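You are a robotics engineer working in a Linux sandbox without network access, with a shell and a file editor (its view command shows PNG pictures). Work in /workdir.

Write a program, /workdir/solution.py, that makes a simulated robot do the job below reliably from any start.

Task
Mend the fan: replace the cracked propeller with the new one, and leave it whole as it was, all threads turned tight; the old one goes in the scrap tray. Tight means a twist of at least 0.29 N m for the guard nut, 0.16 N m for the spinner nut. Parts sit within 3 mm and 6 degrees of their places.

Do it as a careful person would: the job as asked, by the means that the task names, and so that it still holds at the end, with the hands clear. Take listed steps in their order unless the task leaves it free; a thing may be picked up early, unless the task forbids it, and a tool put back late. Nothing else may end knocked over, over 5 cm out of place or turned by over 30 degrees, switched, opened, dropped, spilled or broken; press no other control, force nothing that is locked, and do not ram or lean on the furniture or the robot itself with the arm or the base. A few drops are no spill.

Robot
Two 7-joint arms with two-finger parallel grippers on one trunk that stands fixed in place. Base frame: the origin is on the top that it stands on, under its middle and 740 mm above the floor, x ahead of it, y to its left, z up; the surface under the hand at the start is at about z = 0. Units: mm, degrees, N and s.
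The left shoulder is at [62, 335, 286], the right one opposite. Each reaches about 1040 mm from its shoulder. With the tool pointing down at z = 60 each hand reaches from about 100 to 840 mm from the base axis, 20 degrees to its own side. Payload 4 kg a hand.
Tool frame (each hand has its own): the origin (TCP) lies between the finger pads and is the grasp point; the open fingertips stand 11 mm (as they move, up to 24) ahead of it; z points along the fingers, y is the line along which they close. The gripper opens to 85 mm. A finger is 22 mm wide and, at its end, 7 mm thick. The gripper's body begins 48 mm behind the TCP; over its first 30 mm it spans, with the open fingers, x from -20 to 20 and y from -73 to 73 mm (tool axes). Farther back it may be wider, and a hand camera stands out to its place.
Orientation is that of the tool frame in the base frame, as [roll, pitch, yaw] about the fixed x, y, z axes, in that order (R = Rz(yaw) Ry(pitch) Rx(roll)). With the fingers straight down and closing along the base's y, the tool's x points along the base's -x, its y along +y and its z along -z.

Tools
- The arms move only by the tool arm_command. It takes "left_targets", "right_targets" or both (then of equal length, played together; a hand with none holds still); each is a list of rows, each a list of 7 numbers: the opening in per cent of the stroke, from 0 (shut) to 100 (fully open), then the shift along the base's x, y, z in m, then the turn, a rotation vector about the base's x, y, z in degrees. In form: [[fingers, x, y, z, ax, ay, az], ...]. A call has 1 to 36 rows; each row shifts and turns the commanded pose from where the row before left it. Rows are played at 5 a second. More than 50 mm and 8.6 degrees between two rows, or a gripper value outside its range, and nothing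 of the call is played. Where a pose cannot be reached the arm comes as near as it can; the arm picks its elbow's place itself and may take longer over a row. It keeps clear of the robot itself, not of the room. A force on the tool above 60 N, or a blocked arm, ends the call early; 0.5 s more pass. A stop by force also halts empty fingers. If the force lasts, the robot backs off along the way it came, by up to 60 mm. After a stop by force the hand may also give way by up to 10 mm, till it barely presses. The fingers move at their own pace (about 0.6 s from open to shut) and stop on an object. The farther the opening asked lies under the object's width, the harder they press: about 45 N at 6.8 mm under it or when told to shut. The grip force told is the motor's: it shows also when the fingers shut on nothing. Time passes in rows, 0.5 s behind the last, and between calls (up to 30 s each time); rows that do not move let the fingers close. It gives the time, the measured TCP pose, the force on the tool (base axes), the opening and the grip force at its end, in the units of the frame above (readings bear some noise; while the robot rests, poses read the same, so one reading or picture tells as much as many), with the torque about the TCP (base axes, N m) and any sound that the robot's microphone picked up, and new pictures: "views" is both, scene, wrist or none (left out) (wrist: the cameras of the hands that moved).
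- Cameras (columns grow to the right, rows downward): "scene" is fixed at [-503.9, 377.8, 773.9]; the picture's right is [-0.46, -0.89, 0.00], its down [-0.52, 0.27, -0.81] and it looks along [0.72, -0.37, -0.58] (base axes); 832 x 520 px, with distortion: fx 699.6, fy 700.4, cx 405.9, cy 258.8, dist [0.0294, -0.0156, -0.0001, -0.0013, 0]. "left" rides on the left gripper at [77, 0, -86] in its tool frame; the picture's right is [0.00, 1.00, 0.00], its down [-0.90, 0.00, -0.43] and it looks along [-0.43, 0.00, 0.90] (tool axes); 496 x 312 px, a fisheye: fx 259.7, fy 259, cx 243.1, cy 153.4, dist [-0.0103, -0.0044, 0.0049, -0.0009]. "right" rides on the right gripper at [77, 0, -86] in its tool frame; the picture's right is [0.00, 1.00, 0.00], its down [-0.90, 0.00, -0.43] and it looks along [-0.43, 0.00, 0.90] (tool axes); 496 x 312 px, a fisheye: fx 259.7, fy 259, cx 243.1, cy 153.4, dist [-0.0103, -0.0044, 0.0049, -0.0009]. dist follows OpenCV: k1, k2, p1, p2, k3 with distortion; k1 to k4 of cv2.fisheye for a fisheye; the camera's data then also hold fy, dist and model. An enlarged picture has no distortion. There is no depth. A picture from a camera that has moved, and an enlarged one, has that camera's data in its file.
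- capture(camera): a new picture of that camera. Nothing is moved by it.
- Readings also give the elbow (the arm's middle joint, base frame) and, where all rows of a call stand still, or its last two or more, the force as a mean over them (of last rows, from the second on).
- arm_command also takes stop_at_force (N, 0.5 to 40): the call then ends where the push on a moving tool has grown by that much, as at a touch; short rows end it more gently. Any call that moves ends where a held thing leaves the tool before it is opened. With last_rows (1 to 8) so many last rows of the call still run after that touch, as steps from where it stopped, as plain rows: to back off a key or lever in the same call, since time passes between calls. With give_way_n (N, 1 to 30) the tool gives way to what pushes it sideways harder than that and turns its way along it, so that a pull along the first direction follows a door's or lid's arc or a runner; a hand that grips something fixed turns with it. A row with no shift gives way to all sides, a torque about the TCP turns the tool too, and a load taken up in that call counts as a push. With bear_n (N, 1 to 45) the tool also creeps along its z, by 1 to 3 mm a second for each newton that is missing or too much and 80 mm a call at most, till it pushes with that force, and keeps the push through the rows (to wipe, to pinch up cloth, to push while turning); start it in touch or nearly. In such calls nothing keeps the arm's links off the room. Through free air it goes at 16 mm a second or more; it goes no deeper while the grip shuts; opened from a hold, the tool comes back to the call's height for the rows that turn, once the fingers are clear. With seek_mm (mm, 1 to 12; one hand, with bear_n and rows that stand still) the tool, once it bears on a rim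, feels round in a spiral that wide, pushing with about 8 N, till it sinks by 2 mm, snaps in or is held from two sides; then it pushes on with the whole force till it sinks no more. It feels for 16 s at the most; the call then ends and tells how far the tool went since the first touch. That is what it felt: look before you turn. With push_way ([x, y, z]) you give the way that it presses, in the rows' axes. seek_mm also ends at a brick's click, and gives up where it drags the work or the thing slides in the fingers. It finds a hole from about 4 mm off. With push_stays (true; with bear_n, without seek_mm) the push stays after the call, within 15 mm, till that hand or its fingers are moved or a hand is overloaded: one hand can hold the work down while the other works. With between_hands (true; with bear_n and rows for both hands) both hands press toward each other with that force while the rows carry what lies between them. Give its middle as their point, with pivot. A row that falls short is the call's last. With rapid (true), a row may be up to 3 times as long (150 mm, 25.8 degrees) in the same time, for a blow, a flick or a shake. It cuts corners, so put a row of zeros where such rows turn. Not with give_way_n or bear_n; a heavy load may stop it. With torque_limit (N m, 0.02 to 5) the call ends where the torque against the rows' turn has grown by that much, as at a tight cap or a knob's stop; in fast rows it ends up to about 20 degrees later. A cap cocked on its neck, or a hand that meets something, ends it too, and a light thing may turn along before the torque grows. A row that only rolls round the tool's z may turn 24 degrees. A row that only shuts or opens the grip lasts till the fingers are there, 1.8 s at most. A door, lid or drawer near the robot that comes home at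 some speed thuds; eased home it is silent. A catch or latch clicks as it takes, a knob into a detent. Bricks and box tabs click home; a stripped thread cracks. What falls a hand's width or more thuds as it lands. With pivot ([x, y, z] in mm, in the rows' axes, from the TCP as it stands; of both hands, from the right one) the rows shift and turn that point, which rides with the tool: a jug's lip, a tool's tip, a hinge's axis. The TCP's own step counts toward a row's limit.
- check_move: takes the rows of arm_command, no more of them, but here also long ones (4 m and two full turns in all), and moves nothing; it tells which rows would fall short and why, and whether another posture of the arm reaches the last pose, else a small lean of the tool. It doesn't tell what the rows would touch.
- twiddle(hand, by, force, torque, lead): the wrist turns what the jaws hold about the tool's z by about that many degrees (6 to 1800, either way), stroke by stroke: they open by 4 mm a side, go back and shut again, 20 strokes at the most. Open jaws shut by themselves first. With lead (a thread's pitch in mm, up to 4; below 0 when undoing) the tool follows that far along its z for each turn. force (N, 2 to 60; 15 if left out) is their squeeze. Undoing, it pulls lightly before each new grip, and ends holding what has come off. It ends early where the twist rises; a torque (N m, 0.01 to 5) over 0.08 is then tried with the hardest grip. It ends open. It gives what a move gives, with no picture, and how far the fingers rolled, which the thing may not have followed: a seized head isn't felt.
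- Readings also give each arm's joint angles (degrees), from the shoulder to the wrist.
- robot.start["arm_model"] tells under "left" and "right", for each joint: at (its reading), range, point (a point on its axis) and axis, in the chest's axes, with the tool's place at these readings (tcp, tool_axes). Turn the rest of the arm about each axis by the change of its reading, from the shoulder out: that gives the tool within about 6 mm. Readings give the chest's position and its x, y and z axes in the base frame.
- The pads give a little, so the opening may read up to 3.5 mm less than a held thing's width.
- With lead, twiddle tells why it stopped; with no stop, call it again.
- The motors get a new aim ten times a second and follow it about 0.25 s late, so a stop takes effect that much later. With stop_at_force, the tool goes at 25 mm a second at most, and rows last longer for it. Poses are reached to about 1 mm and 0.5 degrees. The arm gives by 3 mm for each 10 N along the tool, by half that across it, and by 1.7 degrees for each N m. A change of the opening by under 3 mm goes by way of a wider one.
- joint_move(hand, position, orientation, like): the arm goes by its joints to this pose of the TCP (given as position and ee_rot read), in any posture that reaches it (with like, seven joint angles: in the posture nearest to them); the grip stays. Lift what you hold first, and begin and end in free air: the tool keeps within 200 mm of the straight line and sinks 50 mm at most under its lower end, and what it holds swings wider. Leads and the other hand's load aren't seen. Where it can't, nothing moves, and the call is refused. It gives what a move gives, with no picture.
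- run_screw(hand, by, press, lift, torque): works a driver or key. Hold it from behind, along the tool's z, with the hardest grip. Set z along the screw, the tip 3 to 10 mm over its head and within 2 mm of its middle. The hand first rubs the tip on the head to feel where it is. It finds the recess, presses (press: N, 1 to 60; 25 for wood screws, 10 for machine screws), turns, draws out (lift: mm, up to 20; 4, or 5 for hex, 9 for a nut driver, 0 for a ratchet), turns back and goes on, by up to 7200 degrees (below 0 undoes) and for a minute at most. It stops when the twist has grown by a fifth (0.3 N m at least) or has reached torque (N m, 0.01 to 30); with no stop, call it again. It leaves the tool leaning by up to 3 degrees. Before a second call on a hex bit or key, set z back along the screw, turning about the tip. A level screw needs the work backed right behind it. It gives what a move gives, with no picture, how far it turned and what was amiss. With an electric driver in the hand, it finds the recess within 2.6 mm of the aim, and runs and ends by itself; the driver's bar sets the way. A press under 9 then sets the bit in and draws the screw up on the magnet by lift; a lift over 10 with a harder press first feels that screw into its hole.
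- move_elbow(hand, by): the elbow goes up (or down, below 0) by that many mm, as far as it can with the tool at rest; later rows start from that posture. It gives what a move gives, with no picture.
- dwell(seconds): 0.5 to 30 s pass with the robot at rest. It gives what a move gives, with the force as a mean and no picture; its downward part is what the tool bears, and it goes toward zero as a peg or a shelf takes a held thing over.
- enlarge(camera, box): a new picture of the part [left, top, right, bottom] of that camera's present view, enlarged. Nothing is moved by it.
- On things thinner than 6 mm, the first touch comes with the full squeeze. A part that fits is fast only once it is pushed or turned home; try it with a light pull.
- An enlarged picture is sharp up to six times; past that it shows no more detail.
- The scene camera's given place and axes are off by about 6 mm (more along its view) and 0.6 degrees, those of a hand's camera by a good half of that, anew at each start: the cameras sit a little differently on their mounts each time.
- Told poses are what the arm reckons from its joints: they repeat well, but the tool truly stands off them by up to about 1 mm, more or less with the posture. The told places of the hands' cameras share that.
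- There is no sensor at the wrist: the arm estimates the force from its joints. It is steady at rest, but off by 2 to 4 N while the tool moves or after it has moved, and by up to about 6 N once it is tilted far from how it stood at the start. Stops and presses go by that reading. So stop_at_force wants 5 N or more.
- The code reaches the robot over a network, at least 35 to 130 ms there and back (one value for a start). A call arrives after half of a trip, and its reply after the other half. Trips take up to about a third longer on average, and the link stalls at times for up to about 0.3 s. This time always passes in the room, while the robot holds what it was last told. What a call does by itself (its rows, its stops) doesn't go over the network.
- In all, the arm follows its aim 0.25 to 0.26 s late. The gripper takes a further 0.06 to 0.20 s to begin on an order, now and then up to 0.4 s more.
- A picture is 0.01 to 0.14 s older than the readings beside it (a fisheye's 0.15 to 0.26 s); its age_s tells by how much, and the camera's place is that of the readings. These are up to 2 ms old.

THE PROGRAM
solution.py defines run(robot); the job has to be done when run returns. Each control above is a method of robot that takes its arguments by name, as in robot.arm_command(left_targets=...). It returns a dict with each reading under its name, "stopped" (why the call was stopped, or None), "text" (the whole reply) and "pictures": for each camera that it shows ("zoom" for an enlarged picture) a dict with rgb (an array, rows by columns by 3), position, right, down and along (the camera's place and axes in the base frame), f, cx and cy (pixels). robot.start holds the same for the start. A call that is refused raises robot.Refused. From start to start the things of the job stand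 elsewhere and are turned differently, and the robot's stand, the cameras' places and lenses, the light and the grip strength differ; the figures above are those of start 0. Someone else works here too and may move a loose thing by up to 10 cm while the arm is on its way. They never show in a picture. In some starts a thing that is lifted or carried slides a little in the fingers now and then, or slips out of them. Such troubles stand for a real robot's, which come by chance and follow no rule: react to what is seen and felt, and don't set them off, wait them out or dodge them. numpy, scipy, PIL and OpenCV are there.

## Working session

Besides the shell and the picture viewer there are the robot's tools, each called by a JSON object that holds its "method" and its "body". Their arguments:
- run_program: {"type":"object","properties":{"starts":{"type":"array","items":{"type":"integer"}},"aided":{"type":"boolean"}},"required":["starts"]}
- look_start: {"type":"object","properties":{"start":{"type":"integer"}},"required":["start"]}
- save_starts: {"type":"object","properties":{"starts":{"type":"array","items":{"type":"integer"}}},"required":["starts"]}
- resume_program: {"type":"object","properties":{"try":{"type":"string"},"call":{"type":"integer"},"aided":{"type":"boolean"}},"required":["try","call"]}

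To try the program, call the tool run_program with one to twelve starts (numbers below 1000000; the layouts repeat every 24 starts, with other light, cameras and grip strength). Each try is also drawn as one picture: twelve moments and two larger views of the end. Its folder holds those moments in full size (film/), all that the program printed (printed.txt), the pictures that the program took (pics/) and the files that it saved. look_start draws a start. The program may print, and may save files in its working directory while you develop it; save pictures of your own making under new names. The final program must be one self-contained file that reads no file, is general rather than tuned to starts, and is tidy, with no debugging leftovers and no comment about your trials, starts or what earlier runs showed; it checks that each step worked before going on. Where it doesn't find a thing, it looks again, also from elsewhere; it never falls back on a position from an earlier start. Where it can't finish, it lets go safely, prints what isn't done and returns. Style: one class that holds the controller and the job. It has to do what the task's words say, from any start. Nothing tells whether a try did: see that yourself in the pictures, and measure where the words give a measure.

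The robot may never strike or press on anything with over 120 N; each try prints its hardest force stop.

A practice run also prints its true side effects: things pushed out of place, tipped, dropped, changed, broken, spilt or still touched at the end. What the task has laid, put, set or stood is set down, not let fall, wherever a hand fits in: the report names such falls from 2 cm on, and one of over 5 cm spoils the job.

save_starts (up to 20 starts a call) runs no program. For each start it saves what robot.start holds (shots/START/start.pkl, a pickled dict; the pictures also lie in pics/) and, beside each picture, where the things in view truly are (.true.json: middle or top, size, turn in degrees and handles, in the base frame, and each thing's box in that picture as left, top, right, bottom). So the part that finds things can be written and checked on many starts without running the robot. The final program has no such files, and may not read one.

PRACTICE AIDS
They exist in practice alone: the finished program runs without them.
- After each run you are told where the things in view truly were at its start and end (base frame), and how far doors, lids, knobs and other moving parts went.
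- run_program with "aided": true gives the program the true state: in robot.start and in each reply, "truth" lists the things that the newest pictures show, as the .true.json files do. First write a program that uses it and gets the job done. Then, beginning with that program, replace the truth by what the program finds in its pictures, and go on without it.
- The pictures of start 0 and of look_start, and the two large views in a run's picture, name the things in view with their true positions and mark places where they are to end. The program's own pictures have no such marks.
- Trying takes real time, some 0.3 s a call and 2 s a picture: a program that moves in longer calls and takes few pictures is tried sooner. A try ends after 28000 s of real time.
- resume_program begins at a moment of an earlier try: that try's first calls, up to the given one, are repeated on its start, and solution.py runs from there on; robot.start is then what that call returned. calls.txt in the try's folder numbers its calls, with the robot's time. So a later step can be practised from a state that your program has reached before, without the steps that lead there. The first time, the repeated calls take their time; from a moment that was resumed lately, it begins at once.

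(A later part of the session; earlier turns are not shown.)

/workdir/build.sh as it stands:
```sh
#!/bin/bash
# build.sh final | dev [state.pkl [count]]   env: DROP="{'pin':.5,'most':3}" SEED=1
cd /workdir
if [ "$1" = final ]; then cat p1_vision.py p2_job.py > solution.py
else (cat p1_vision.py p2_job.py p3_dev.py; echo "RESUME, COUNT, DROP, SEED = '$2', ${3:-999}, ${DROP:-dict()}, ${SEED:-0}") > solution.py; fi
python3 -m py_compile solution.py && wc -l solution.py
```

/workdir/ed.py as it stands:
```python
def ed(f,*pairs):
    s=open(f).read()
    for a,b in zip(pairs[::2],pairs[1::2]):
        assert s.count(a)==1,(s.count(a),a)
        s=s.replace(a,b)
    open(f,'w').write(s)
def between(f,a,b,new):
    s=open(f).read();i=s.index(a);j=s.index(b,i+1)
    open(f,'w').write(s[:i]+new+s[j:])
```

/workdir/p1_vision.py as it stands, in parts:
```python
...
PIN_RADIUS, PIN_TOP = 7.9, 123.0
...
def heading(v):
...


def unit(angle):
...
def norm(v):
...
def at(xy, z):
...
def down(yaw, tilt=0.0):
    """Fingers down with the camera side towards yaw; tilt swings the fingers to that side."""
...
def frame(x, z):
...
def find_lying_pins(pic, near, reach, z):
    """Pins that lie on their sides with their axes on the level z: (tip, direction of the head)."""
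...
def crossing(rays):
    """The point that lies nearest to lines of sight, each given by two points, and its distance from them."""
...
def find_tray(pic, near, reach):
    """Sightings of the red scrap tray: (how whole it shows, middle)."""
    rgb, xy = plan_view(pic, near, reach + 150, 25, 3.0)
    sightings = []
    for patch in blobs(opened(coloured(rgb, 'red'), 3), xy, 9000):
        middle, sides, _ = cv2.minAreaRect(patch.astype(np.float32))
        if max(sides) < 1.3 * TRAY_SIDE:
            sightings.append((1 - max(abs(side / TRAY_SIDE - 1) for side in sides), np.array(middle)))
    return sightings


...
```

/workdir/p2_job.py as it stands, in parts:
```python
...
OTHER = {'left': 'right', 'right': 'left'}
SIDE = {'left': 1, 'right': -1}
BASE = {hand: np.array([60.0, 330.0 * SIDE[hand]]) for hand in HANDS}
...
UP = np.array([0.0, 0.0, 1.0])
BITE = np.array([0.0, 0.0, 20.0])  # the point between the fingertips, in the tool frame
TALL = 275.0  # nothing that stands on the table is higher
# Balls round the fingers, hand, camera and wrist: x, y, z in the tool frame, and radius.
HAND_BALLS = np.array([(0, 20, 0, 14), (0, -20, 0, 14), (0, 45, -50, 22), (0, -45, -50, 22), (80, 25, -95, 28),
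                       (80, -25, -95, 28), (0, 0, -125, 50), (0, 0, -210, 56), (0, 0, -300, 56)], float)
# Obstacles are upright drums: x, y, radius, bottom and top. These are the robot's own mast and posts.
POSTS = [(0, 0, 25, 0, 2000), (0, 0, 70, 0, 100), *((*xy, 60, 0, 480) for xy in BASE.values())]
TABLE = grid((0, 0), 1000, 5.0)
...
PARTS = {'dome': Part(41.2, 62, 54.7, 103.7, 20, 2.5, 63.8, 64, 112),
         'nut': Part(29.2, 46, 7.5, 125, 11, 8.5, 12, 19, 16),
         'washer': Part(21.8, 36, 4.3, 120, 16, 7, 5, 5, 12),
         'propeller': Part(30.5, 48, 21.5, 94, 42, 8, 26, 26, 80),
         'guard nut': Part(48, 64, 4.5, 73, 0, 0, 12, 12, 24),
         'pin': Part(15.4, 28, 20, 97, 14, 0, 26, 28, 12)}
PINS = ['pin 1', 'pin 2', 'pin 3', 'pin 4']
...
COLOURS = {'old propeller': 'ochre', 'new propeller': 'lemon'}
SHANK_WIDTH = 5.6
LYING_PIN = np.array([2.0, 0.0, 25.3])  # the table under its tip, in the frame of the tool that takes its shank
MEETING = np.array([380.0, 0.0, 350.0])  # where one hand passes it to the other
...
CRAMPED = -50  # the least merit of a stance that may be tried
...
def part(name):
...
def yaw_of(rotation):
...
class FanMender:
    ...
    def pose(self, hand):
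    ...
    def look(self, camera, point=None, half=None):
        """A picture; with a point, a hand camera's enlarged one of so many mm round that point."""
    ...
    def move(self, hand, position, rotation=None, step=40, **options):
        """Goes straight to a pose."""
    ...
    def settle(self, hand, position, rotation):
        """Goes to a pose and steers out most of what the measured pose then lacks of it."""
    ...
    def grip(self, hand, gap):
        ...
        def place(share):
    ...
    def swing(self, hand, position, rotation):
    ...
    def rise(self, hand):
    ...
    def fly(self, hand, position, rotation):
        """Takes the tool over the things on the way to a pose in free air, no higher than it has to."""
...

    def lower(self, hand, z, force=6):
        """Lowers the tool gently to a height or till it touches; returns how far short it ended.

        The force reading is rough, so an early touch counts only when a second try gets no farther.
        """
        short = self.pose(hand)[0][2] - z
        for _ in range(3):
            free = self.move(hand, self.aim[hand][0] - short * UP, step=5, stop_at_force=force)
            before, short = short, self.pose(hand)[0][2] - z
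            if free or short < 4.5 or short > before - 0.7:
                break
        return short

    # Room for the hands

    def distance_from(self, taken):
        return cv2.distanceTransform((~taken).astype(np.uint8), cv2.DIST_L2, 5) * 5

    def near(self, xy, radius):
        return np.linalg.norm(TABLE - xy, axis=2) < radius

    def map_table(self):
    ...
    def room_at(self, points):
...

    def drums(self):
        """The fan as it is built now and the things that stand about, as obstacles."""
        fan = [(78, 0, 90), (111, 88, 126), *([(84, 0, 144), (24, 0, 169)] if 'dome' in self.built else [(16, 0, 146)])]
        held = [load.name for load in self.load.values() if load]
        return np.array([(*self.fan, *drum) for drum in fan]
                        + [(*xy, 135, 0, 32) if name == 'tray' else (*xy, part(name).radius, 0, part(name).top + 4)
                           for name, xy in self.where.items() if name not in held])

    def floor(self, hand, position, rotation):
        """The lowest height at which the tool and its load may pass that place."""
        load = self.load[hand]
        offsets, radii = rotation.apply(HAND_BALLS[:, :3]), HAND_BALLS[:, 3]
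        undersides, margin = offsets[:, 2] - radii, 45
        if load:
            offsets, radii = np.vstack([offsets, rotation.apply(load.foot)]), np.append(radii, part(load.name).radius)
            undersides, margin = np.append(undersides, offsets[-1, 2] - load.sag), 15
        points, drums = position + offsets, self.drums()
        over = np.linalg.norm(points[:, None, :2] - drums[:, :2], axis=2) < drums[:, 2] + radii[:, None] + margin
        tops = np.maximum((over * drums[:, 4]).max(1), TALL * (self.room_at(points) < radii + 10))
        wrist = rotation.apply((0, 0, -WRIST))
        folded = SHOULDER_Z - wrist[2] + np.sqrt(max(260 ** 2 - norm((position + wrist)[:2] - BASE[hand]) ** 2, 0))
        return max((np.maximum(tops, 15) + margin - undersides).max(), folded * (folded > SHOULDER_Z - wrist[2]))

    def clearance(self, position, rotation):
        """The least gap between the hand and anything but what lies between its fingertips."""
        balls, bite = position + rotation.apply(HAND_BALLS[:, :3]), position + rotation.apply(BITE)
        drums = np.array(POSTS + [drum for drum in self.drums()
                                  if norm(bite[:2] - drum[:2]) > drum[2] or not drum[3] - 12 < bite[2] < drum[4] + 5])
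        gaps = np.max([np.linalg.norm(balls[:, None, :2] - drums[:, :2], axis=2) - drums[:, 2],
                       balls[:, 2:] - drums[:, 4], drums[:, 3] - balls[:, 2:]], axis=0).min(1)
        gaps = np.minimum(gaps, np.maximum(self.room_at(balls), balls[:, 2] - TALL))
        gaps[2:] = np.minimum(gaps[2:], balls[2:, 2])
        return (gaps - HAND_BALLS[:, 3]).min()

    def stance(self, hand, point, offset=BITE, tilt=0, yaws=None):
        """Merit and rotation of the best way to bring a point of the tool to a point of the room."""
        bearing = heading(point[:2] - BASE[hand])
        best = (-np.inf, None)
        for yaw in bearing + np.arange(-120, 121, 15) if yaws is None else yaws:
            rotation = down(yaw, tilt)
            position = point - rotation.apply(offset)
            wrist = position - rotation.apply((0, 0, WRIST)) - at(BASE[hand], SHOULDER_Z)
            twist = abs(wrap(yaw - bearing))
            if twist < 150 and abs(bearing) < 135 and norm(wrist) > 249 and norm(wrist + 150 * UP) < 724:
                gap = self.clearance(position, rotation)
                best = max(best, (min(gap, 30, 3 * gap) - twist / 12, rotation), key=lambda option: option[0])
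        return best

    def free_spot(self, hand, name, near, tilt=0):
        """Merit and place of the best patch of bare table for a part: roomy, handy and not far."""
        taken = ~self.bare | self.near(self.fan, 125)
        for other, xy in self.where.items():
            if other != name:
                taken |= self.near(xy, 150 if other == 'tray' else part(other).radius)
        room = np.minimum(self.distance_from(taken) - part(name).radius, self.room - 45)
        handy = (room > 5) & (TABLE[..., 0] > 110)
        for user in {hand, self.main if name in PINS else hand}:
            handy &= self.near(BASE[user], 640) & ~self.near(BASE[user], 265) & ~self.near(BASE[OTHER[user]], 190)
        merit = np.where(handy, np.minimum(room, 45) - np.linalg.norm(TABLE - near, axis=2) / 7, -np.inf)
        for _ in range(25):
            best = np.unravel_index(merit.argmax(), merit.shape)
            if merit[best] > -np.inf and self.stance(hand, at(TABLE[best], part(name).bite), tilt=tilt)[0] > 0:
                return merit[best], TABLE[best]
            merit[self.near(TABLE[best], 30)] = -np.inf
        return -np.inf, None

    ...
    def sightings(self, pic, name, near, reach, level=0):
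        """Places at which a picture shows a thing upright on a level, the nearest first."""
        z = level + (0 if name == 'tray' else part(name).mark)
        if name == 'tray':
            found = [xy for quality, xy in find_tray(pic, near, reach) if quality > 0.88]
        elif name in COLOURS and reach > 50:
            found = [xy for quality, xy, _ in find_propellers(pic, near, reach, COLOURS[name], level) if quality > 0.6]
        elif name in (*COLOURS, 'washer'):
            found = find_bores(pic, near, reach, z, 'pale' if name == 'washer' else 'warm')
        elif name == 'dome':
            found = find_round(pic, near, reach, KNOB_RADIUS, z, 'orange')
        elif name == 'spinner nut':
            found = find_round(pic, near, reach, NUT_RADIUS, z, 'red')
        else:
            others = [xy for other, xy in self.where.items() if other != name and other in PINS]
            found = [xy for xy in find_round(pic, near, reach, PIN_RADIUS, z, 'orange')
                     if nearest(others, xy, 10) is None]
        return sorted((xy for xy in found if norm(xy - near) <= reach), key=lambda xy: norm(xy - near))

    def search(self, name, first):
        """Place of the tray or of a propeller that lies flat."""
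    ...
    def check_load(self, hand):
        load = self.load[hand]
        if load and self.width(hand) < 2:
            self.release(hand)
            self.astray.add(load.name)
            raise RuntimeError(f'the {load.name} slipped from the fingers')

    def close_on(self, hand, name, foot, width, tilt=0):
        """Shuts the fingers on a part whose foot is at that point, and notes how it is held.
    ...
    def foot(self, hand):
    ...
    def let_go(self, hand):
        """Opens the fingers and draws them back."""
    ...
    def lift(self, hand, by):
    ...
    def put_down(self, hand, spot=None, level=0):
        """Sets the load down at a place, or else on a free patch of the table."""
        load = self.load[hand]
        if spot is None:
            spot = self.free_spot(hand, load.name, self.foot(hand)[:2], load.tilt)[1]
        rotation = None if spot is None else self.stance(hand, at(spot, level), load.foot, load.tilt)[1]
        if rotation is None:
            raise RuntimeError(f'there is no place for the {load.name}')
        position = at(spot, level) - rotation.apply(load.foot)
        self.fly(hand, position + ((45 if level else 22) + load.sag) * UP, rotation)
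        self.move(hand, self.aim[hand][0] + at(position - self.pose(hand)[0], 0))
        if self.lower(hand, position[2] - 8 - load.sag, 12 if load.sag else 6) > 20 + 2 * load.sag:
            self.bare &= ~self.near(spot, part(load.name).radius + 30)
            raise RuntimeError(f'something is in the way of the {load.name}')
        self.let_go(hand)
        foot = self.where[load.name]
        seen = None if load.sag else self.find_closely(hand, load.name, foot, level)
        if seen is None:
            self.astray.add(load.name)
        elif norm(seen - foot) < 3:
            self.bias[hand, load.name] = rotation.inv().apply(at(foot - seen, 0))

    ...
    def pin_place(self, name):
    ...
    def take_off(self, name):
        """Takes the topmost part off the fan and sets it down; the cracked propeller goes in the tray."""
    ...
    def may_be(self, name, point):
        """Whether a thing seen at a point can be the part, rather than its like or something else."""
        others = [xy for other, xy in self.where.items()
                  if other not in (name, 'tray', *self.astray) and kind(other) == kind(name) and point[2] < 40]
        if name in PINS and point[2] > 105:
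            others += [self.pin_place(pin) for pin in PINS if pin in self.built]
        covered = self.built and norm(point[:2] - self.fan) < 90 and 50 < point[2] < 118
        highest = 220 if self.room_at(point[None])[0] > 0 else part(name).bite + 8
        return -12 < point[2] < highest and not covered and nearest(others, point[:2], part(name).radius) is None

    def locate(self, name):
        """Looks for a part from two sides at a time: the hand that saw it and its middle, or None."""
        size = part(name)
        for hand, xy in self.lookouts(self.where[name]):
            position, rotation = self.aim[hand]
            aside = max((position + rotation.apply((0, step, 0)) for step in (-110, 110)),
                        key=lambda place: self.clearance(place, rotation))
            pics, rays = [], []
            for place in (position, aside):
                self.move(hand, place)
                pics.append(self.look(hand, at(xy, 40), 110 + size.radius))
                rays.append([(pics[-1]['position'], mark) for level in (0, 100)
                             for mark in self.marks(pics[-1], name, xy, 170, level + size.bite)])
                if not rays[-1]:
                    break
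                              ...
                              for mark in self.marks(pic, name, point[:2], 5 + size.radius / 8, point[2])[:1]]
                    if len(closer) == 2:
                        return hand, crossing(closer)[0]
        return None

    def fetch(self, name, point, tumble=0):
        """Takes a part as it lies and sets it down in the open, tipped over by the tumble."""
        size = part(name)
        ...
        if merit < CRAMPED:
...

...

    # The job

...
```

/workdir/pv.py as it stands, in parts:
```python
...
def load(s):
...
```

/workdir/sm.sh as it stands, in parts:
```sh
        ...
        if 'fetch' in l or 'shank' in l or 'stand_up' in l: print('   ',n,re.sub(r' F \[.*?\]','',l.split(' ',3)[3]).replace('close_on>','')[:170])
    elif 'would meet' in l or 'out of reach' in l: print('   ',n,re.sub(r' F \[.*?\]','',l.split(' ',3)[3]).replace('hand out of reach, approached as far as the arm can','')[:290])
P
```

```bash
cd /workdir && python3 - <<'E'
from ed import *
f='p2_job.py'
ed('p1_vision.py','''"""Sightings of the red scrap tray: (how whole it shows, middle)."""''','''"""Sightings of the red scrap tray: (how whole it shows, middle, direction of a side)."""''',
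"middle, sides, _ = cv2.minAreaRect","middle, sides, turn = cv2.minAreaRect","for side in sides), np.array(middle)))","for side in sides), np.array(middle), turn))")
between(f,"HAND_BALLS = ","# Obstacles are","""HAND_BALLS = np.array([(x, side * y, z, radius) for side in (1, -1) for x, y, z, radius in (
    (0, 20, 9, 12), (0, 24, -15, 13), (0, 45, -50, 22), (80, 25, -95, 28), (0, 0, -125, 50), (0, 0, -210, 56),
    (0, 0, -300, 56))], float)
""")
ed(f,"LYING_PIN = np.array([2.0, 0.0, 25.3])","LYING_PIN = np.array([2.0, 0.0, 23.8])",
"""            found = [xy for quality, xy in find_tray(pic, near, reach) if quality > 0.88]
""","""            trays = {turn: xy for quality, xy, turn in find_tray(pic, near, reach) if quality > 0.88}
            found, self.turn[name] = trays.values(), next(iter(trays), self.turn.get(name))
""",
"""            self.astray.add(load.name)
            raise RuntimeError(f'the {load.name} slipped""","""            self.astray.add(load.name)
            self.grip(hand, load.gap)
            raise RuntimeError(f'the {load.name} slipped""")
between(f,"    def lower(self","    # Room for the hands",'''    def advance(self, hand, way, distance, force=6):
        """Moves the tool gently along a way or till it touches; returns how far short it ended.

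        The force reading is rough, so an early touch counts only when a second try gets no farther.
        """
        goal, short = self.pose(hand)[0] + distance * way, distance
        for _ in range(4):
            free = self.move(hand, self.aim[hand][0] + short * way, step=5, stop_at_force=force)
            before, short = short, (goal - self.pose(hand)[0]) @ way
            if free or short < 4.5 or short > before - 0.7:
                break
        return short

    def lower(self, hand, z, force=6):
        return self.advance(hand, -UP, self.pose(hand)[0][2] - z, force)

''')
between(f,"    def drums(self","    def floor(self",'''    def drums(self):
        """The fan as it is built now and the things that stand about, as obstacles."""
        top = [(84, 0, 144), (24, 0, 169)] if 'dome' in self.built else [(16, 0, 146)]
        drums = [(*self.fan, *drum) for drum in ((78, 0, 90), (111, 88, 126), *top)]
        held = [load.name for load in self.load.values() if load]
        for name, xy in self.where.items():
            if name == 'tray':
                drums += [(*xy + 94 * unit(side) + along * unit(side + 90), 4, 0, 31)
                          for side in self.turn[name] + np.arange(0, 360, 90) for along in np.linspace(-94, 94, 20)]
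            elif name not in held:
                drums.append((*xy, part(name).radius, 0, part(name).top + 4))
        return np.array(drums)

''')
between(f,"        gaps = np.max([np.linalg.norm(balls","    def stance(",'''        beside = np.linalg.norm(balls[:, None, :2] - drums[:, :2], axis=2) - drums[:, 2]
        beyond = np.maximum(balls[:, 2:] - drums[:, 4], drums[:, 3] - balls[:, 2:])
        gaps = np.where((beside > 0) & (beyond > 0), np.hypot(beside, beyond), np.maximum(beside, beyond)).min(1)
        gaps = np.minimum(gaps, np.maximum(self.room_at(balls), balls[:, 2] - TALL))
        gaps = np.minimum(gaps, np.where(HAND_BALLS[:, 2] < -40, balls[:, 2], np.inf))
        return (gaps - HAND_BALLS[:, 3]).min()

''')
ed(f,"""                                  if norm(bite[:2] - drum[:2]) > drum[2] or not drum[3] - 12 < bite[2] < drum[4] + 5])""",
"""                                  if norm(bite[:2] - drum[:2]) > drum[2] or not drum[3] - 12 < bite[2] < drum[4] + 5])""",
"""    def free_spot(self, hand, name, near, tilt=0):
        \"\"\"Merit and place of the best patch of bare table for a part: roomy, handy and not far.\"\"\"
""","""    def free_spot(self, hand, name, near, tilt=0, margin=45):
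        \"\"\"Merit and place of the best patch of bare table for a part: handy, not far and with a margin.\"\"\"
""",
"merit = np.where(handy, np.minimum(room, 45) - np.linalg.norm(TABLE - near, axis=2) / 7, -np.inf)",
"merit = np.where(handy, np.minimum(room, margin) - np.linalg.norm(TABLE - near, axis=2) / 7, -np.inf)",
"spot = self.free_spot(hand, load.name, self.foot(hand)[:2], load.tilt)[1]","spot = self.free_spot(hand, load.name, self.foot(hand)[:2], load.tilt, 80 if load.sag else 45)[1]",
"""        covered = self.built and norm(point[:2] - self.fan) < 90 and 50 < point[2] < 118
""","""        lid = 128 if 'dome' in self.built else 118
        covered = self.built and norm(point[:2] - self.fan) < 90 and 50 < point[2] < lid
""",
"""                    if len(closer) == 2:
""","""                    if len(closer) == 2 and self.may_be(name, crossing(closer)[0]):
""")
between(f,"    def fetch(self","    # The job",'''    def fetch(self, name, point, yaws, tumble=False):
        """Takes a part as it lies and sets it down in the open; a tumble tips it over on the way."""
        size = part(name)
        point = at(point, point[2] + 8 if name in COLOURS else 0 if point[2] < 14 else point[2])
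        options = [(*self.stance(hand, at(point, max(point[2], 6)), BITE, tilt, yaws), hand, tilt)
                   for hand in HANDS for tilt in ((-30,) if tumble else (0, -20, -35, 45))]
        merit, rotation, hand, tilt = max(
            options, key=lambda option: option[0] - abs(option[3]) / 2 - norm(point[:2] - BASE[option[2]]) / 40)
        if merit < CRAMPED:
            raise RuntimeError(f'no hand can reach the {name}')
        way, back = rotation.apply(UP), 45 + 2 * abs(tilt)
        start = at(point, max(point[2], 4.5 + abs(tilt) / 8)) - (BITE[2] + back) * way
        above = at(start, max(start[2], 200 if tilt else 0)), down(yaw_of(rotation), max(tilt, 0))
        self.gap[hand] = 1.25 * size.gap
        self.rise(hand)
        self.fly(hand, *above)
        self.settle(hand, start, rotation)
        try:
            if self.advance(hand, way, back) > 1:
                self.move(hand, self.aim[hand][0] - 1.5 * way)
            self.close_on(hand, name, self.pose(hand)[0] + BITE[2] * way - size.bite * UP, 0, 35 * tumble)
        finally:
            self.move(hand, start, step=10)
            self.move(hand, *above)
        self.put_down(hand)

    def take_by_shank(self, name, hand, tip, head, side):
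        """Picks up a lying pin with its head towards the hand's camera (side 1) or away from it (-1)."""
        offset, rotation = LYING_PIN * (side, 1, 1), down(head + 90 - 90 * side)
        self.gap[hand] = PARTS['pin'].gap
        self.fly(hand, at(tip, 70) - rotation.apply(offset), rotation)
        found = find_lying_pins(self.look(hand, at(tip + 14 * unit(head), 6), 50), tip, 15, 5)
        if not found:
            raise RuntimeError(f'the {name} does not lie where it did')
        tip, rotation = at(found[0][0], 0), down(found[0][1] + 90 - 90 * side)
        position = tip - rotation.apply(offset)
        self.settle(hand, position + 22 * UP, rotation)
        self.lower(hand, position[2])
        self.settle(hand, position, rotation)
        self.close_on(hand, name, tip, SHANK_WIDTH)
        self.lift(hand, 15)

    def stand_up(self, name, giver, side):
        """Passes a pin that is held by its shank to the other hand, which takes its head and stands it up."""
        taker = OTHER[giver]
        along, across = (np.array([0, sign * SIDE[giver], -1]) / np.sqrt(2) for sign in (1, -1))
        offered, taking = frame(-side * along, across), frame((1, 0, 0), along)
        position = MEETING - offered.apply(LYING_PIN * (side, 1, 1) - PIN_RADIUS * UP)
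        self.fly(giver, position, offered)
        self.settle(giver, position, offered)
        tip = MEETING + at(self.axis[taker] - self.axis[giver], 0)
        position = tip - PARTS['pin'].bite * along - taking.apply(BITE)
        self.gap[taker] = 34
        self.swing(taker, position - 70 * along, taking)
        try:
            self.settle(taker, position - 20 * along, taking)
            self.move(taker, self.aim[taker][0] + 20 * along, step=10)
            self.close_on(taker, name, tip, PARTS['pin'].width)
        except RuntimeError:
            self.move(taker, position - 70 * along)
            raise
        self.let_go(giver)
        self.astray.discard(name)
        self.put_down(taker)
        self.bias.pop((taker, name), None)

    def recover(self, name):
        """Finds a stray part and takes it one step nearer to standing upright in the open.

        Where the exact way has already failed, the part is moved roughly to some other place.
        """
        size, sighting = part(name), self.locate(name)
        if sighting is None:
            if name in ('washer', 'spinner nut'):
                self.buried.add(name)
            raise RuntimeError(f'the {name} is not in sight')
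        hand, point = sighting
        pic, xy, level = self.look(hand, point, 45), point[:2], point[2] - size.bite
        fresh = norm(xy - self.last_found.get(name, (0, 0))) > 5
        self.where[name] = self.last_found[name] = xy
        self.buried.discard(name)
        seat, slack = self.pin_place(name) if name in PINS else self.fan, 4 + size.radius / 10
        if fresh and norm(xy - seat) < slack and abs(level - size.seat - 2) < slack + 2:
            return self.take_off(name)
        if fresh and abs(level) < slack + 2 and self.sightings(pic, name, xy, slack + 5):
            return self.astray.remove(name)
        if norm(xy - self.where['tray']) < 250:
            self.where['tray'] = self.search('tray', self.where['tray'])
        self.bare &= ~self.near(xy, 25)
        aside = 30 * (self.setbacks[f'recover the {name}'] % 3 * 2 % 3 - 1) * (not fresh)
        lying = find_lying_pins(pic, xy, 30, point[2] - 3) if name in PINS else []
        if lying:
            tip, head = lying[0]
            merit, giver, side = max(
                (self.stance(hand, at(tip, 0), LYING_PIN, yaws=[head + 90 - 90 * side])[0], hand, side)
                for hand in HANDS for side in (1, -1))
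            if fresh and merit > -10 and point[2] < 11 and norm(xy - self.where['tray']) > 95:
                self.take_by_shank(name, giver, tip, head, side)
                return self.stand_up(name, giver, side)
            return self.fetch(name, at(tip + 14 * unit(head), point[2]), head + aside + np.arange(0, 360, 90))
        if size.radius > 50:
            return self.fetch(name, point, heading(xy - self.fan) + aside + np.array([0, 180]))
        roomy = max(self.stance(hand, point, BITE, -30)[0] for hand in HANDS) > 0
        return self.fetch(name, point, None, roomy and name != 'washer' and point[2] < 18)

''')
ed(f,"aside = 30 * (self.setbacks[f'recover the {name}'] % 3 * 2 % 3 - 1) * (not fresh)","aside = (0, 25, -25)[self.setbacks[f'recover the {name}'] % 3]")
E
python3 t9.py; DROP="{'pin':.7}" SEED=2 ./build.sh dev '' 19
```

```text
(160, 50) right [(45, 0, 8), (135, 0, 8), (45, 0, 8), (135, 0, 8)]
(160, -150) left [(225, 0, 8), (-45, 0, 8), (45, -12, 2), (-45, 0, 8)]
(160, 150) right [(45, 0, 8), (-45, -12, 2), (45, 0, 8), (135, 0, 8)]
(160, -50) left [(225, 0, 8), (-45, 0, 8), (225, 0, 8), (-45, 0, 8)]
(190, -100) left [(225, 0, 8), (-45, 0, 8), (45, 0, 8), (-45, 0, 8)]
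(160, 50) (47, -195) left 0 10 149 20
(160, 50) (21, -173) left 0 26 221 32
(160, 50) (109, -160) left 0 27 -54 30
(160, 50) (-16, -170) left 0 28 231 46
(160, -50) (-17, -164) left 0 29 246 32
(160, -150) (51, -520) right -15 30 267 67
(160, -150) (138, -540) right -8 30 -70 69
(160, 50)
70   -28l-35   -27r-35   -25r-35   -35r-35   -34r45    -38r-35   -75r0     -73l0     -36l-35   -25l-35   -24l-35   -26l-35
85   -12l-35   -15l-35    -9r-35   -35r-35   -39r-35   -37r-35  -129l0    -126l0     -35l-35    -9l-35    -8l-35   -10l-35
100     8l-35     5l-35    11r-35     2r-35    -2r-35     0r-35  -103l0    -104l0      -2l-35    11l-35    12l-35    10l-35
120    24l-35    22l-35    27r-35    21r-35    -1r-20    11r-35  -102l0     -95l0      -4l-20    21l-35    28l-35    26l-35
140    26l-20    24l-20    29r-20    20r-20   -14r-20    18r-20  -137l0    -146r0       8l-20    29l-20    29l-20    28l-20
(160, -150)
70   -27r-35   -25r-35   -24r-35   -25r-35   -36r-35   -44r45    -31r45    -29l-35   -87l0     -70l0     -31r45    -29r-35
85   -11r-35    -9r-35    -8r-35    -9r-35   -37r-35   -53r-35   -15r-35   -17l-35  -128l0     -61l-20   -31r45    -13r-35
100     9r-35    10r-35    12r-35    11r-35   -47r-20   -74r-20     5r-35    -4l-35  -157l0     -32l-20     5r-35     7r-35
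120    25r-35    27r-35    28r-35    22r-35   -66r0     -72l0      17l-35    -3r45   -157l0     -12r45     21r-35    23r-35
140    27r-20    28r-20    30r-20    28r-35   -62r0     -86r0      23l-35    -2r45   -160l0      -8r45     24r-35    25r-20
1394 solution.py
```

{"method": "run_program", "body": {"starts": [57,30,27,40], "aided": true}}

```text
start 57: the program ran to its end; ended at 811 s after 323 calls; force stops 0; side effects: none; picture: runs/025_start57/film.png
truly, at the start (base frame, mm): lower wire guard middle [160.0, -50.0, 90.0], turned -90.0 degrees; new propeller middle [-17.0, -164.0, 13.0], turned 5.0 degrees; thrust washer middle [160.0, -50.0, 123.0], turned -90.0 degrees; domed wire guard middle [160.0, -50.0, 137.0], turned -90.0 degrees; guard nut middle [160.0, -50.0, 79.0], turned -90.0 degrees; spinner nut middle [160.0, -50.0, 135.0], turned -90.0 degrees; rim pin middle [232.0, -122.0, 111.0], turned -90.0 degrees; rim pin middle [232.0, 22.0, 111.0], turned -90.0 degrees; rim pin middle [88.0, 22.0, 111.0], turned -90.0 degrees; rim pin middle [88.0, -122.0, 111.0], turned -90.0 degrees; cracked propeller middle [157.0, -55.0, 107.0], turned -90.0 degrees; scrap top [308.0, -333.0, 4.0], turned -118.0 degrees; torch middle [530.0, -550.0, 22.0], turned -65.0 degrees; leaflet middle [475.0, 63.0, 133.0], turned -99.0 degrees
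truly, at the end (base frame, mm): lower wire guard middle [160.0, -50.0, 90.0], turned -90.0 degrees; new propeller middle [-17.0, -164.0, 13.0], turned 5.0 degrees; thrust washer middle [251.0, 146.0, 3.0], turned 16.0 degrees; domed wire guard middle [271.0, 496.0, 33.0], turned 24.0 degrees; guard nut middle [160.0, -50.0, 79.0], turned -101.0 degrees; spinner nut middle [325.0, 315.0, 9.0], turned 64.0 degrees; rim pin middle [281.0, 91.0, 14.0], turned 28.0 degrees; rim pin middle [290.0, 43.0, 14.0], turned -37.0 degrees; rim pin middle [278.0, -134.0, 8.0], turned -54.0 degrees; rim pin middle [290.0, 159.0, 14.0], turned 165.0 degrees; cracked propeller middle [304.0, -332.0, 17.0], turned -159.0 degrees; scrap top [308.0, -333.0, 4.0], turned -118.0 degrees; scrap tray middle [308.0, -333.0, 15.0], turned -118.0 degrees
take the pin 2 off: the pin 2 slipped from the fingers
take the pin 1 off: the pin 1 slipped from the fingers
take the dome off: the dome slipped from the fingers
The fan is mended.
calls 323 pics 49 t 810.7 dev drops 2

start 30: the program ran to its end; ended at 628 s after 345 calls; force stops 0; side effects: fa pin3 on the floor; picture: runs/025_start30/film.png
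truly, at the start (base frame, mm): lower wire guard middle [160.0, -150.0, 90.0], turned -90.0 degrees; new propeller middle [51.0, -520.0, 13.0], turned 23.0 degrees; domed wire guard middle [160.0, -150.0, 137.0], turned -90.0 degrees; guard nut middle [160.0, -150.0, 79.0], turned -90.0 degrees; spinner nut middle [160.0, -150.0, 135.0], turned -90.0 degrees; rim pin middle [232.0, -222.0, 111.0], turned -90.0 degrees; rim pin middle [232.0, -78.0, 111.0], turned -90.0 degrees; rim pin middle [88.0, -78.0, 111.0], turned -90.0 degrees; rim pin middle [88.0, -222.0, 111.0], turned -90.0 degrees; cracked propeller middle [157.0, -155.0, 107.0], turned -90.0 degrees; scrap top [344.0, -422.0, 4.0], turned -63.0 degrees; scrap tray middle [344.0, -422.0, 15.0], turned -63.0 degrees; leaflet middle [428.0, -18.0, 133.0], turned -102.0 degrees; torch middle [530.0, -650.0, 22.0], turned -65.0 degrees
truly, at the end (base frame, mm): lower wire guard middle [160.0, -150.0, 90.0], turned -90.0 degrees; new propeller middle [51.0, -518.0, 13.0], turned 23.0 degrees; thrust washer middle [160.0, -150.0, 123.0], turned -90.0 degrees; domed wire guard middle [160.0, -150.0, 137.0], turned -90.0 degrees; guard nut middle [160.0, -150.0, 79.0], turned -90.0 degrees; spinner nut middle [160.0, -150.0, 135.0], turned -90.0 degrees; rim pin middle [255.0, 140.0, 14.0], turned 1.0 degrees; rim pin middle [232.0, -78.0, 111.0], turned -90.0 degrees; rim pin middle [88.0, -78.0, 111.0], turned -90.0 degrees; rim pin middle [30.0, 57.0, -732.0], turned 35.0 degrees; cracked propeller middle [157.0, -155.0, 107.0], turned -90.0 degrees; scrap top [344.0, -422.0, 4.0], turned -63.0 degrees; scrap tray middle [344.0, -422.0, 15.0], turned -63.0 degrees
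take the pin 4 off: the pin 4 slipped from the fingers
take the pin 3 off: the pin 3 slipped from the fingers
recover the pin 3: the pin 3 is not in sight
recover the pin 3: the pin 3 is not in sight
recover the pin 3: the fingers did not shut on the pin 3
recover the pin 3: row 10 steps farther than a row can; nothing moved
recover the pin 3: row 10 steps farther than a row can; nothing moved
recover the pin 3: row 10 steps farther than a row can; nothing moved
clear the hands: row 10 steps farther than a row can; nothing moved
Not done: recover the pin 3 and what follows. Not on the fan: new propeller, pin 3, pin 4.
calls 345 pics 90 t 627.9 dev drops 2

start 27: the program ran to its end; ended at 1008 s after 538 calls; force stops 0; side effects: none; picture: runs/025_start27/film.png
truly, at the start (base frame, mm): lower wire guard middle [160.0, 50.0, 90.0], turned -90.0 degrees; new propeller middle [26.0, -172.0, 13.0], turned 55.0 degrees; domed wire guard middle [160.0, 50.0, 137.0], turned -90.0 degrees; guard nut middle [160.0, 50.0, 79.0], turned -90.0 degrees; spinner nut middle [160.0, 50.0, 135.0], turned -90.0 degrees; rim pin middle [232.0, -22.0, 111.0], turned -90.0 degrees; rim pin middle [232.0, 122.0, 111.0], turned -90.0 degrees; rim pin middle [88.0, 122.0, 111.0], turned -90.0 degrees; rim pin middle [88.0, -22.0, 111.0], turned -90.0 degrees; cracked propeller middle [157.0, 45.0, 107.0], turned -90.0 degrees; scrap top [338.0, -136.0, 4.0], turned -60.0 degrees; leaflet middle [442.0, 373.0, 133.0], turned -101.0 degrees; scrap tray middle [338.0, -136.0, 15.0], turned -60.0 degrees
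truly, at the end (base frame, mm): lower wire guard middle [160.0, 50.0, 90.0], turned -90.0 degrees; new propeller middle [26.0, -172.0, 13.0], turned 55.0 degrees; domed wire guard middle [160.0, 50.0, 137.0], turned -90.0 degrees; guard nut middle [160.0, 50.0, 79.0], turned -90.0 degrees; spinner nut middle [160.0, 50.0, 135.0], turned -90.0 degrees; rim pin middle [232.0, -22.0, 111.0], turned -90.0 degrees; rim pin middle [232.0, 122.0, 111.0], turned -90.0 degrees; rim pin middle [312.0, 311.0, 6.0], turned 149.0 degrees; rim pin middle [375.0, 59.0, 14.0], turned -6.0 degrees; cracked propeller middle [157.0, 45.0, 107.0], turned -90.0 degrees; scrap top [338.0, -136.0, 4.0], turned -60.0 degrees; leaflet middle [445.0, 374.0, 133.0], turned -100.0 degrees
take the pin 4 off: the pin 4 slipped from the fingers
take the pin 3 off: the pin 3 slipped from the fingers
recover the pin 3: the fingers did not shut on the pin 3
recover the pin 3: the pin 3 is not in sight
recover the pin 3: the pin 3 is not in sight
recover the pin 3: the pin 3 is not in sight
recover the pin 3: the pin 3 is not in sight
recover the pin 3: the pin 3 is not in sight
Not done: recover the pin 3 and what follows. Not on the fan: new propeller, pin 3, pin 4.
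calls 538 pics 143 t 1008.2 dev drops 2

start 40: the program ran to its end; ended at 551 s after 325 calls; force stops 0; side effects: none; picture: runs/025_start40/film.png
truly, at the start (base frame, mm): lower wire guard middle [160.0, 150.0, 90.0], turned -90.0 degrees; new propeller middle [-9.0, -162.0, 13.0], turned -137.0 degrees; thrust washer middle [160.0, 150.0, 123.0], turned -90.0 degrees; domed wire guard middle [160.0, 150.0, 137.0], turned -90.0 degrees; guard nut middle [160.0, 150.0, 79.0], turned -90.0 degrees; spinner nut middle [160.0, 150.0, 135.0], turned -90.0 degrees; rim pin middle [232.0, 78.0, 111.0], turned -90.0 degrees; rim pin middle [232.0, 222.0, 111.0], turned -90.0 degrees; rim pin middle [88.0, 222.0, 111.0], turned -90.0 degrees; rim pin middle [88.0, 78.0, 111.0], turned -90.0 degrees; cracked propeller middle [157.0, 145.0, 107.0], turned -90.0 degrees; scrap top [217.0, -98.0, 4.0], turned -95.0 degrees; leaflet middle [454.0, 375.0, 133.0], turned -103.0 degrees; scrap tray middle [217.0, -98.0, 15.0], turned -95.0 degrees
truly, at the end (base frame, mm): lower wire guard middle [160.0, 150.0, 90.0], turned -90.0 degrees; new propeller middle [-9.0, -162.0, 13.0], turned -137.0 degrees; domed wire guard middle [160.0, 150.0, 137.0], turned -90.0 degrees; guard nut middle [160.0, 150.0, 79.0], turned -90.0 degrees; spinner nut middle [160.0, 150.0, 135.0], turned -90.0 degrees; rim pin middle [495.0, 19.0, 14.0], turned -122.0 degrees; rim pin middle [410.0, -61.0, 14.0], turned 170.0 degrees; rim pin middle [312.0, 50.0, 14.0], turned -94.0 degrees; rim pin middle [530.0, -38.0, 14.0], turned 95.0 degrees; cracked propeller middle [157.0, 145.0, 107.0], turned -90.0 degrees; scrap top [217.0, -98.0, 4.0], turned -95.0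 degrees; scrap tray middle [217.0, -98.0, 15.0], turned -95.0 degrees; torch middle [530.0, -350.0, 22.0], turned -65.0 degrees
take the pin 4 off: the pin 4 slipped from the fingers
take the pin 3 off: the pin 3 slipped from the fingers
take the pin 1 off: the pin 1 slipped from the fingers
recover the pin 1: the left arm did not get through
recover the pin 1: the left arm did not get through
recover the pin 1: the left arm did not get through
recover the pin 1: the left arm did not get through
recover the pin 1: the left arm did not get through
clear the hands: the left arm did not get through
The fan is mended.
calls 325 pics 53 t 551.0 dev drops 3
```

```bash
cd /workdir && sed -i "s/    elif 'would meet' in l or 'out of reach' in l:/    elif 'would meet' in l or 'out of reach' in l or 'REFUSED' in l or 'left the tool' in l:/" sm.sh; ./sm.sh 025_start57 | cut -c1-200; grep -B14 -A3 -m1 "dome slipped" runs/025_start57/log.txt | sed -E 's/arm_com //; s/ q \[[^]]*\]//' | cut -c1-220
```

```text
== find the tray and the new propeller call 29
== take the pin 4 off call 29
   put pin 4 [280.26  89.67] bias [0.66 0.42 0.  ] astray set()
== take the pin 3 off call 48
   put pin 3 [219.75 114.14] bias [ 1.04 -0.68 -0.  ] astray set()
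== take the pin 2 off call 65
##### dev drop of pin 2 row 6
!!!!! the pin 2 slipped from the fingers
== recover the pin 2 call 79
   located pin 2 ('left', ([391.45, 384.58,  10.  ])) | true ['[281, 91, 14] 28 t0', '[278, -134, 8] -54 t90', '[389, 392, 8] 50 t90']
    111 l take_by_shank>grip  p [373.3, 401.2, 24.3] r [-179.8, 0.0, -40.4] w 5.2 q [-8, 34, 7, 130, -13, 16, 66]  
    118 r stand_up>grip  p [381.4, -28.6, 377.7] r [-134.9, -0.1, 0.2] w 15.6 q [17, 5, 3, 105, -49, 66, 6]  
   put pin 2 [289.88 161.37] bias None astray set()
== take the pin 1 off call 129
##### dev drop of pin 1 row 1
!!!!! the pin 1 slipped from the fingers
== recover the pin 1 call 143
   located pin 1 ('left', ([239.47,  92.57,  10.71])) | true ['[281, 91, 14] 28 t0', '[239, 99, 8] -154 t90', '[278, -134, 8] -54 t90', '[290, 159, 14] 165 t0']
    157 r fetch>grip  p [237.8, 97.6, 24.3] r [180.0, 0.0, 115.2] w 15.6 q [62, 43, -7, 103, 9, 34, 40]  
   put pin 1 [304.8 224.4] bias None astray {'pin 1'}
== recover the pin 1 call 167
   located pin 1 ('left', ([305.79, 219.14,   8.94])) | true ['[281, 91, 14] 28 t0', '[306, 226, 8] -160 t90', '[278, -134, 8] -54 t90', '[290, 159, 14] 165 t0']
    182 l take_by_shank>grip  p [298.4, 242.9, 24.2] r [179.7, -0.1, -70.2] w 5.2 q [15, 31, -6, 142, 22, 8, 29]  
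    190 r stand_up>grip  p [381.8, -28.5, 377.6] r [-135.1, 0.3, -0.1] w 15.6 q [28, 5, 15, 105, -50, 68, 6]  
   put pin 1 [290.68  44.8 ] bias [ 2.37 -1.09 -0.  ] astray set()
== take the dome off call 201
    211 l put_down>put_down>fly>move  p [158.7, -50.0, 237.2] r [-180.0, -0.1, -75.6] w 0.0 q [35, 25, -56, 100, 23, 66, -23] STOP stopped in row 2 (left hand): the held thing left the tool; the comma
!!!!! the dome slipped from the fingers
== recover the dome call 212
   located dome ('left', ([158.42, -50.28, 170.97])) | true ['[160, -50, 137] -90 t0']
   put dome [270.5  495.88] bias [ 1.46 -0.79 -0.  ] astray set()
== take the spinner nut off call 236
   put spinner nut [324.05 314.65] bias [ 1.32 -0.61 -0.  ] astray set()
== take the washer off call 260
   put washer [250.5  145.84] bias None astray {'washer'}
== recover the washer call 277
   located washer ('right', ([252.7 , 146.22,   3.01])) | true ['[251, 146, 3] 16 t0']
== take the old propeller off call 287
   put old propeller [ 310.26 -333.04] bias [ 1.43 -0.1  -0.  ] astray set()
== scrap the old propeller call 306
== tighten the guard nut call 311
== clear the hands call 321
== clear the hands call 323
202 t=365.9 r fly>rest>rise>move  p [290.1, 44.3, 323.4] r [179.8, -0.1, 73.3] F [-1.2, -1.2, -0.1] w 34.0  
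203 t=371.3 r take_hold>fly>rest>swing  p [302.5, -469.9, 428.9] r [179.8, 0.1, -30.1] F [1.1, 2.0, 0.2] w 34.0  
204 t=373.1 joint_m r take_off>take_hold>fly>rest  p [302.1, -470.0, 430.6] r [179.7, 0.0, -30.0] F [1.5, 0.8, 1.0] w 34.0  
205 t=379.1 l logged>take_off>take_hold>fly  p [158.5, -50.8, 234.5] r [180.0, 0.1, -75.8] F [0.2, -0.1, 0.3] w 62.0  
206 t=380.1 l take_off>take_hold>fly>move  p [158.3, -50.0, 212.9] r [180.0, 0.1, -75.7] F [-1.5, 0.4, 1.1] w 62.0  
207 t=381.1 l take_hold>reach_for>settle>move  p [158.3, -50.2, 201.6] r [180.0, 0.1, -75.8] F [2.6, -0.8, 2.1] w 62.0  
208 t=382.8 l reach_for>lower>advance>move {'stop_at_force': 6} p [158.8, -50.0, 178.7] r [180.0, 0.1, -75.8] F [-0.3, -0.6, 1.7] w 62.0  
209 t=384.7 l reach_for>close_on>close_on>grip  p [159.4, -49.9, 179.1] r [-179.9, -0.1, -75.7] F [0.7, 2.4, 2.6] w 40.8  
   load dome [ 0.05  0.   75.4 ] foot [158.95 -50.2  103.7 ]
210 t=386.7 l logged>take_off>lift>move  p [159.2, -50.2, 206.7] r [-180.0, -0.1, -75.7] F [-0.8, 0.4, -0.4] w 40.8  
      + held [-0.3  0.1 42.7] tilt 0 at [159.0, -50.0, 164.0]
211 t=388.8 l put_down>put_down>fly>move  p [158.7, -50.0, 237.2] r [-180.0, -0.1, -75.6] F [-0.7, 0.5, 1.3] w 0.0 STOP stopped in row 2 (left hand): the held thing left the tool; the commanded pose is now the measured o
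      + held [  0.1  -1.3 100.2] tilt 0 at [160.0, -50.0, 137.0]
212 t=390.4 l fly>move>check_load>grip  p [158.8, -50.0, 237.2] r [-180.0, -0.1, -75.6] F [-0.8, 0.1, 1.1] w 62.0  
!!!!! the dome slipped from the fingers
===== recover the dome wall 3023 t 390.4 call 212
213 t=391.8 l locate>lookouts>rise>move  p [158.3, -49.8, 323.3] r [-180.0, -0.2, -75.6] F [-0.8, -0.2, 0.4] w 62.0  
214 t=392.9 l locate>locate>lookouts>fly  p [151.4, -20.8, 329.8] r [-180.0, -6.0, -75.6] F [-1.0, -0.1, 0.4] w 85.2  
```

```bash
cd /workdir && ./sm.sh 025_start30 | cut -c1-250 | uniq | head -40; ./sm.sh 025_start27 | cut -c1-250 | head -44
```

```text
== find the tray and the new propeller call 29
== take the pin 4 off call 29
##### dev drop of pin 4 row 10
!!!!! the pin 4 slipped from the fingers
== recover the pin 4 call 44
   located pin 4 ('right', ([264.89,  59.1 ,   5.62])) | true ['[266, 65, 8] -16 t90']
    60 r take_by_shank>grip  p [270.6, 77.7, 24.1] r [179.8, -0.1, 74.4] w 5.7 q [57, 43, -9, 104, 11, 34, 2]  
    68 l stand_up>grip  p [380.1, 29.8, 378.0] r [135.0, 0.0, -0.1] w 15.5 q [34, 4, 22, 106, -50, 68, 7]  
   put pin 4 [254.65 139.55] bias [ 2.28 -1.32 -0.  ] astray set()
== take the pin 3 off call 79
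##### dev drop of pin 3 row 3
!!!!! the pin 3 slipped from the fingers
== recover the pin 3 call 92
   located pin 3 None | true ['[255, 140, 14] 1 t0', '[30, 57, -732] 35 t90']
!!!!! the pin 3 is not in sight
== recover the pin 3 call 167
   located pin 3 None | true ['[255, 140, 14] 1 t0', '[30, 57, -732] 35 t90']
!!!!! the pin 3 is not in sight
== recover the pin 3 call 236
   located pin 3 ('right', ([  61.59, -520.96,   17.15])) | true ['[255, 140, 14] 1 t0', '[30, 57, -732] 35 t90']
    315 r fetch>grip  p [62.0, -539.8, 49.1] r [-180.0, 29.8, -89.5] w 0.0 q [-70, 41, 28, 123, -18, 52, 23]  
    316 r fetch>grip  p [62.0, -539.8, 49.0] r [-180.0, 29.8, -89.5] w 34.9 q [-70, 41, 28, 123, -18, 52, 23]  
!!!!! the fingers did not shut on the pin 3
== recover the pin 3 call 318
    342 row 10 steps farther than a row can; nothing moved ['lookouts', 'fly', 'rest', 'swing']
!!!!! row 10 steps farther than a row can; nothing moved
== recover the pin 3 call 342
    343 row 10 steps farther than a row can; nothing moved ['lookouts', 'fly', 'rest', 'swing']
!!!!! row 10 steps farther than a row can; nothing moved
== recover the pin 3 call 343
    344 row 10 steps farther than a row can; nothing moved ['lookouts', 'fly', 'rest', 'swing']
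!!!!! row 10 steps farther than a row can; nothing moved
== clear the hands call 344
    345 row 10 steps farther than a row can; nothing moved ['_run_code', 'logged', 'rest', 'swing']
!!!!! row 10 steps farther than a row can; nothing moved
== clear the hands call 345
== find the tray and the new propeller call 28
== take the pin 4 off call 28
##### dev drop of pin 4 row 8
!!!!! the pin 4 slipped from the fingers
== recover the pin 4 call 41
   located pin 4 ('right', ([127.84, 156.98,   6.43])) | true ['[128, 157, 14] -114 t180']
    54 r fetch>grip  p [132.3, 165.9, 26.9] r [-180.0, 30.0, 67.1] w 16.0 q [65, 71, -36, 55, 23, 91, -26]  
   put pin 4 [235.07 254.62] bias None astray {'pin 4'}
== recover the pin 4 call 63
   located pin 4 ('right', ([209.21, 236.7 ,   7.25])) | true ['[205, 237, 6] 74 t70']
    77 r take_by_shank>grip  p [190.1, 242.5, 24.3] r [180.0, 0.1, -18.8] w 5.6 q [72, 55, -11, 74, 11, 52, -103]  
    85 l stand_up>grip  p [381.5, 28.0, 377.7] r [135.0, -0.1, 0.1] w 17.6 q [25, 5, 12, 106, -50, 67, 6]  
   put pin 4 [445.28  50.21] bias None astray {'pin 4'}
== recover the pin 4 call 96
   located pin 4 ('left', ([455.14,  56.31,   8.96])) | true ['[452, 52, 8] 149 t90']
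    116 l take_by_shank>grip  p [444.0, 40.8, 24.0] r [179.9, -0.1, -121.0] w 5.6 q [22, 47, -24, 98, 27, 40, 61]  
    123 r stand_up>grip  p [379.3, -27.6, 378.6] r [-135.0, 0.2, 0.1] w 16.0 q [8, 5, -8, 105, -48, 66, 4]  
   put pin 4 [374.9   60.48] bias [ 0.29 -1.69 -0.  ] astray set()
== take the pin 3 off call 134
##### dev drop of pin 3 row 1
!!!!! the pin 3 slipped from the fingers
== recover the pin 3 call 147
   located pin 3 ('right', ([316.  , 285.77,   9.51])) | true ['[318, 279, 8] 6 t90', '[375, 59, 14] -6 t0']
    160 r fetch>grip  p [309.3, 280.1, 28.1] r [180.0, 20.0, -173.4] w 27.2 q [73, 59, -8, 67, 33, 52, 90]  
   put pin 3 [250.66 279.93] bias None astray {'pin 3'}
== recover the pin 3 call 170
   located pin 3 ('right', ([257.89, 269.06,  12.74])) | true ['[254, 267, 8] 102 t90', '[375, 59, 14] -6 t0']
    182 r fetch>grip  p [252.3, 267.6, 24.7] r [179.8, 0.2, 101.9] w 0.0 q [70, 60, -5, 62, 5, 58, 27]  
    183 r fetch>grip  p [252.2, 267.6, 24.7] r [179.8, 0.2, 101.9] w 34.8 q [70, 60, -5, 62, 5, 58, 27]  
!!!!! the fingers did not shut on the pin 3
== recover the pin 3 call 185
   located pin 3 None | true ['[312, 311, 6] 149 t70', '[375, 59, 14] -6 t0']
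!!!!! the pin 3 is not in sight
== recover the pin 3 call 255
   located pin 3 None | true ['[312, 311, 6] 149 t70', '[375, 59, 14] -6 t0']
!!!!! the pin 3 is not in sight
== recover the pin 3 call 327
   located pin 3 None | true ['[312, 311, 6] 149 t70', '[375, 59, 14] -6 t0']
!!!!! the pin 3 is not in sight
== recover the pin 3 call 397
   located pin 3 None | true ['[312, 311, 6] 149 t70', '[375, 59, 14] -6 t0']
!!!!! the pin 3 is not in sight
== recover the pin 3 call 467
   located pin 3 None | true ['[312, 311, 6] 149 t70', '[375, 59, 14] -6 t0']
```

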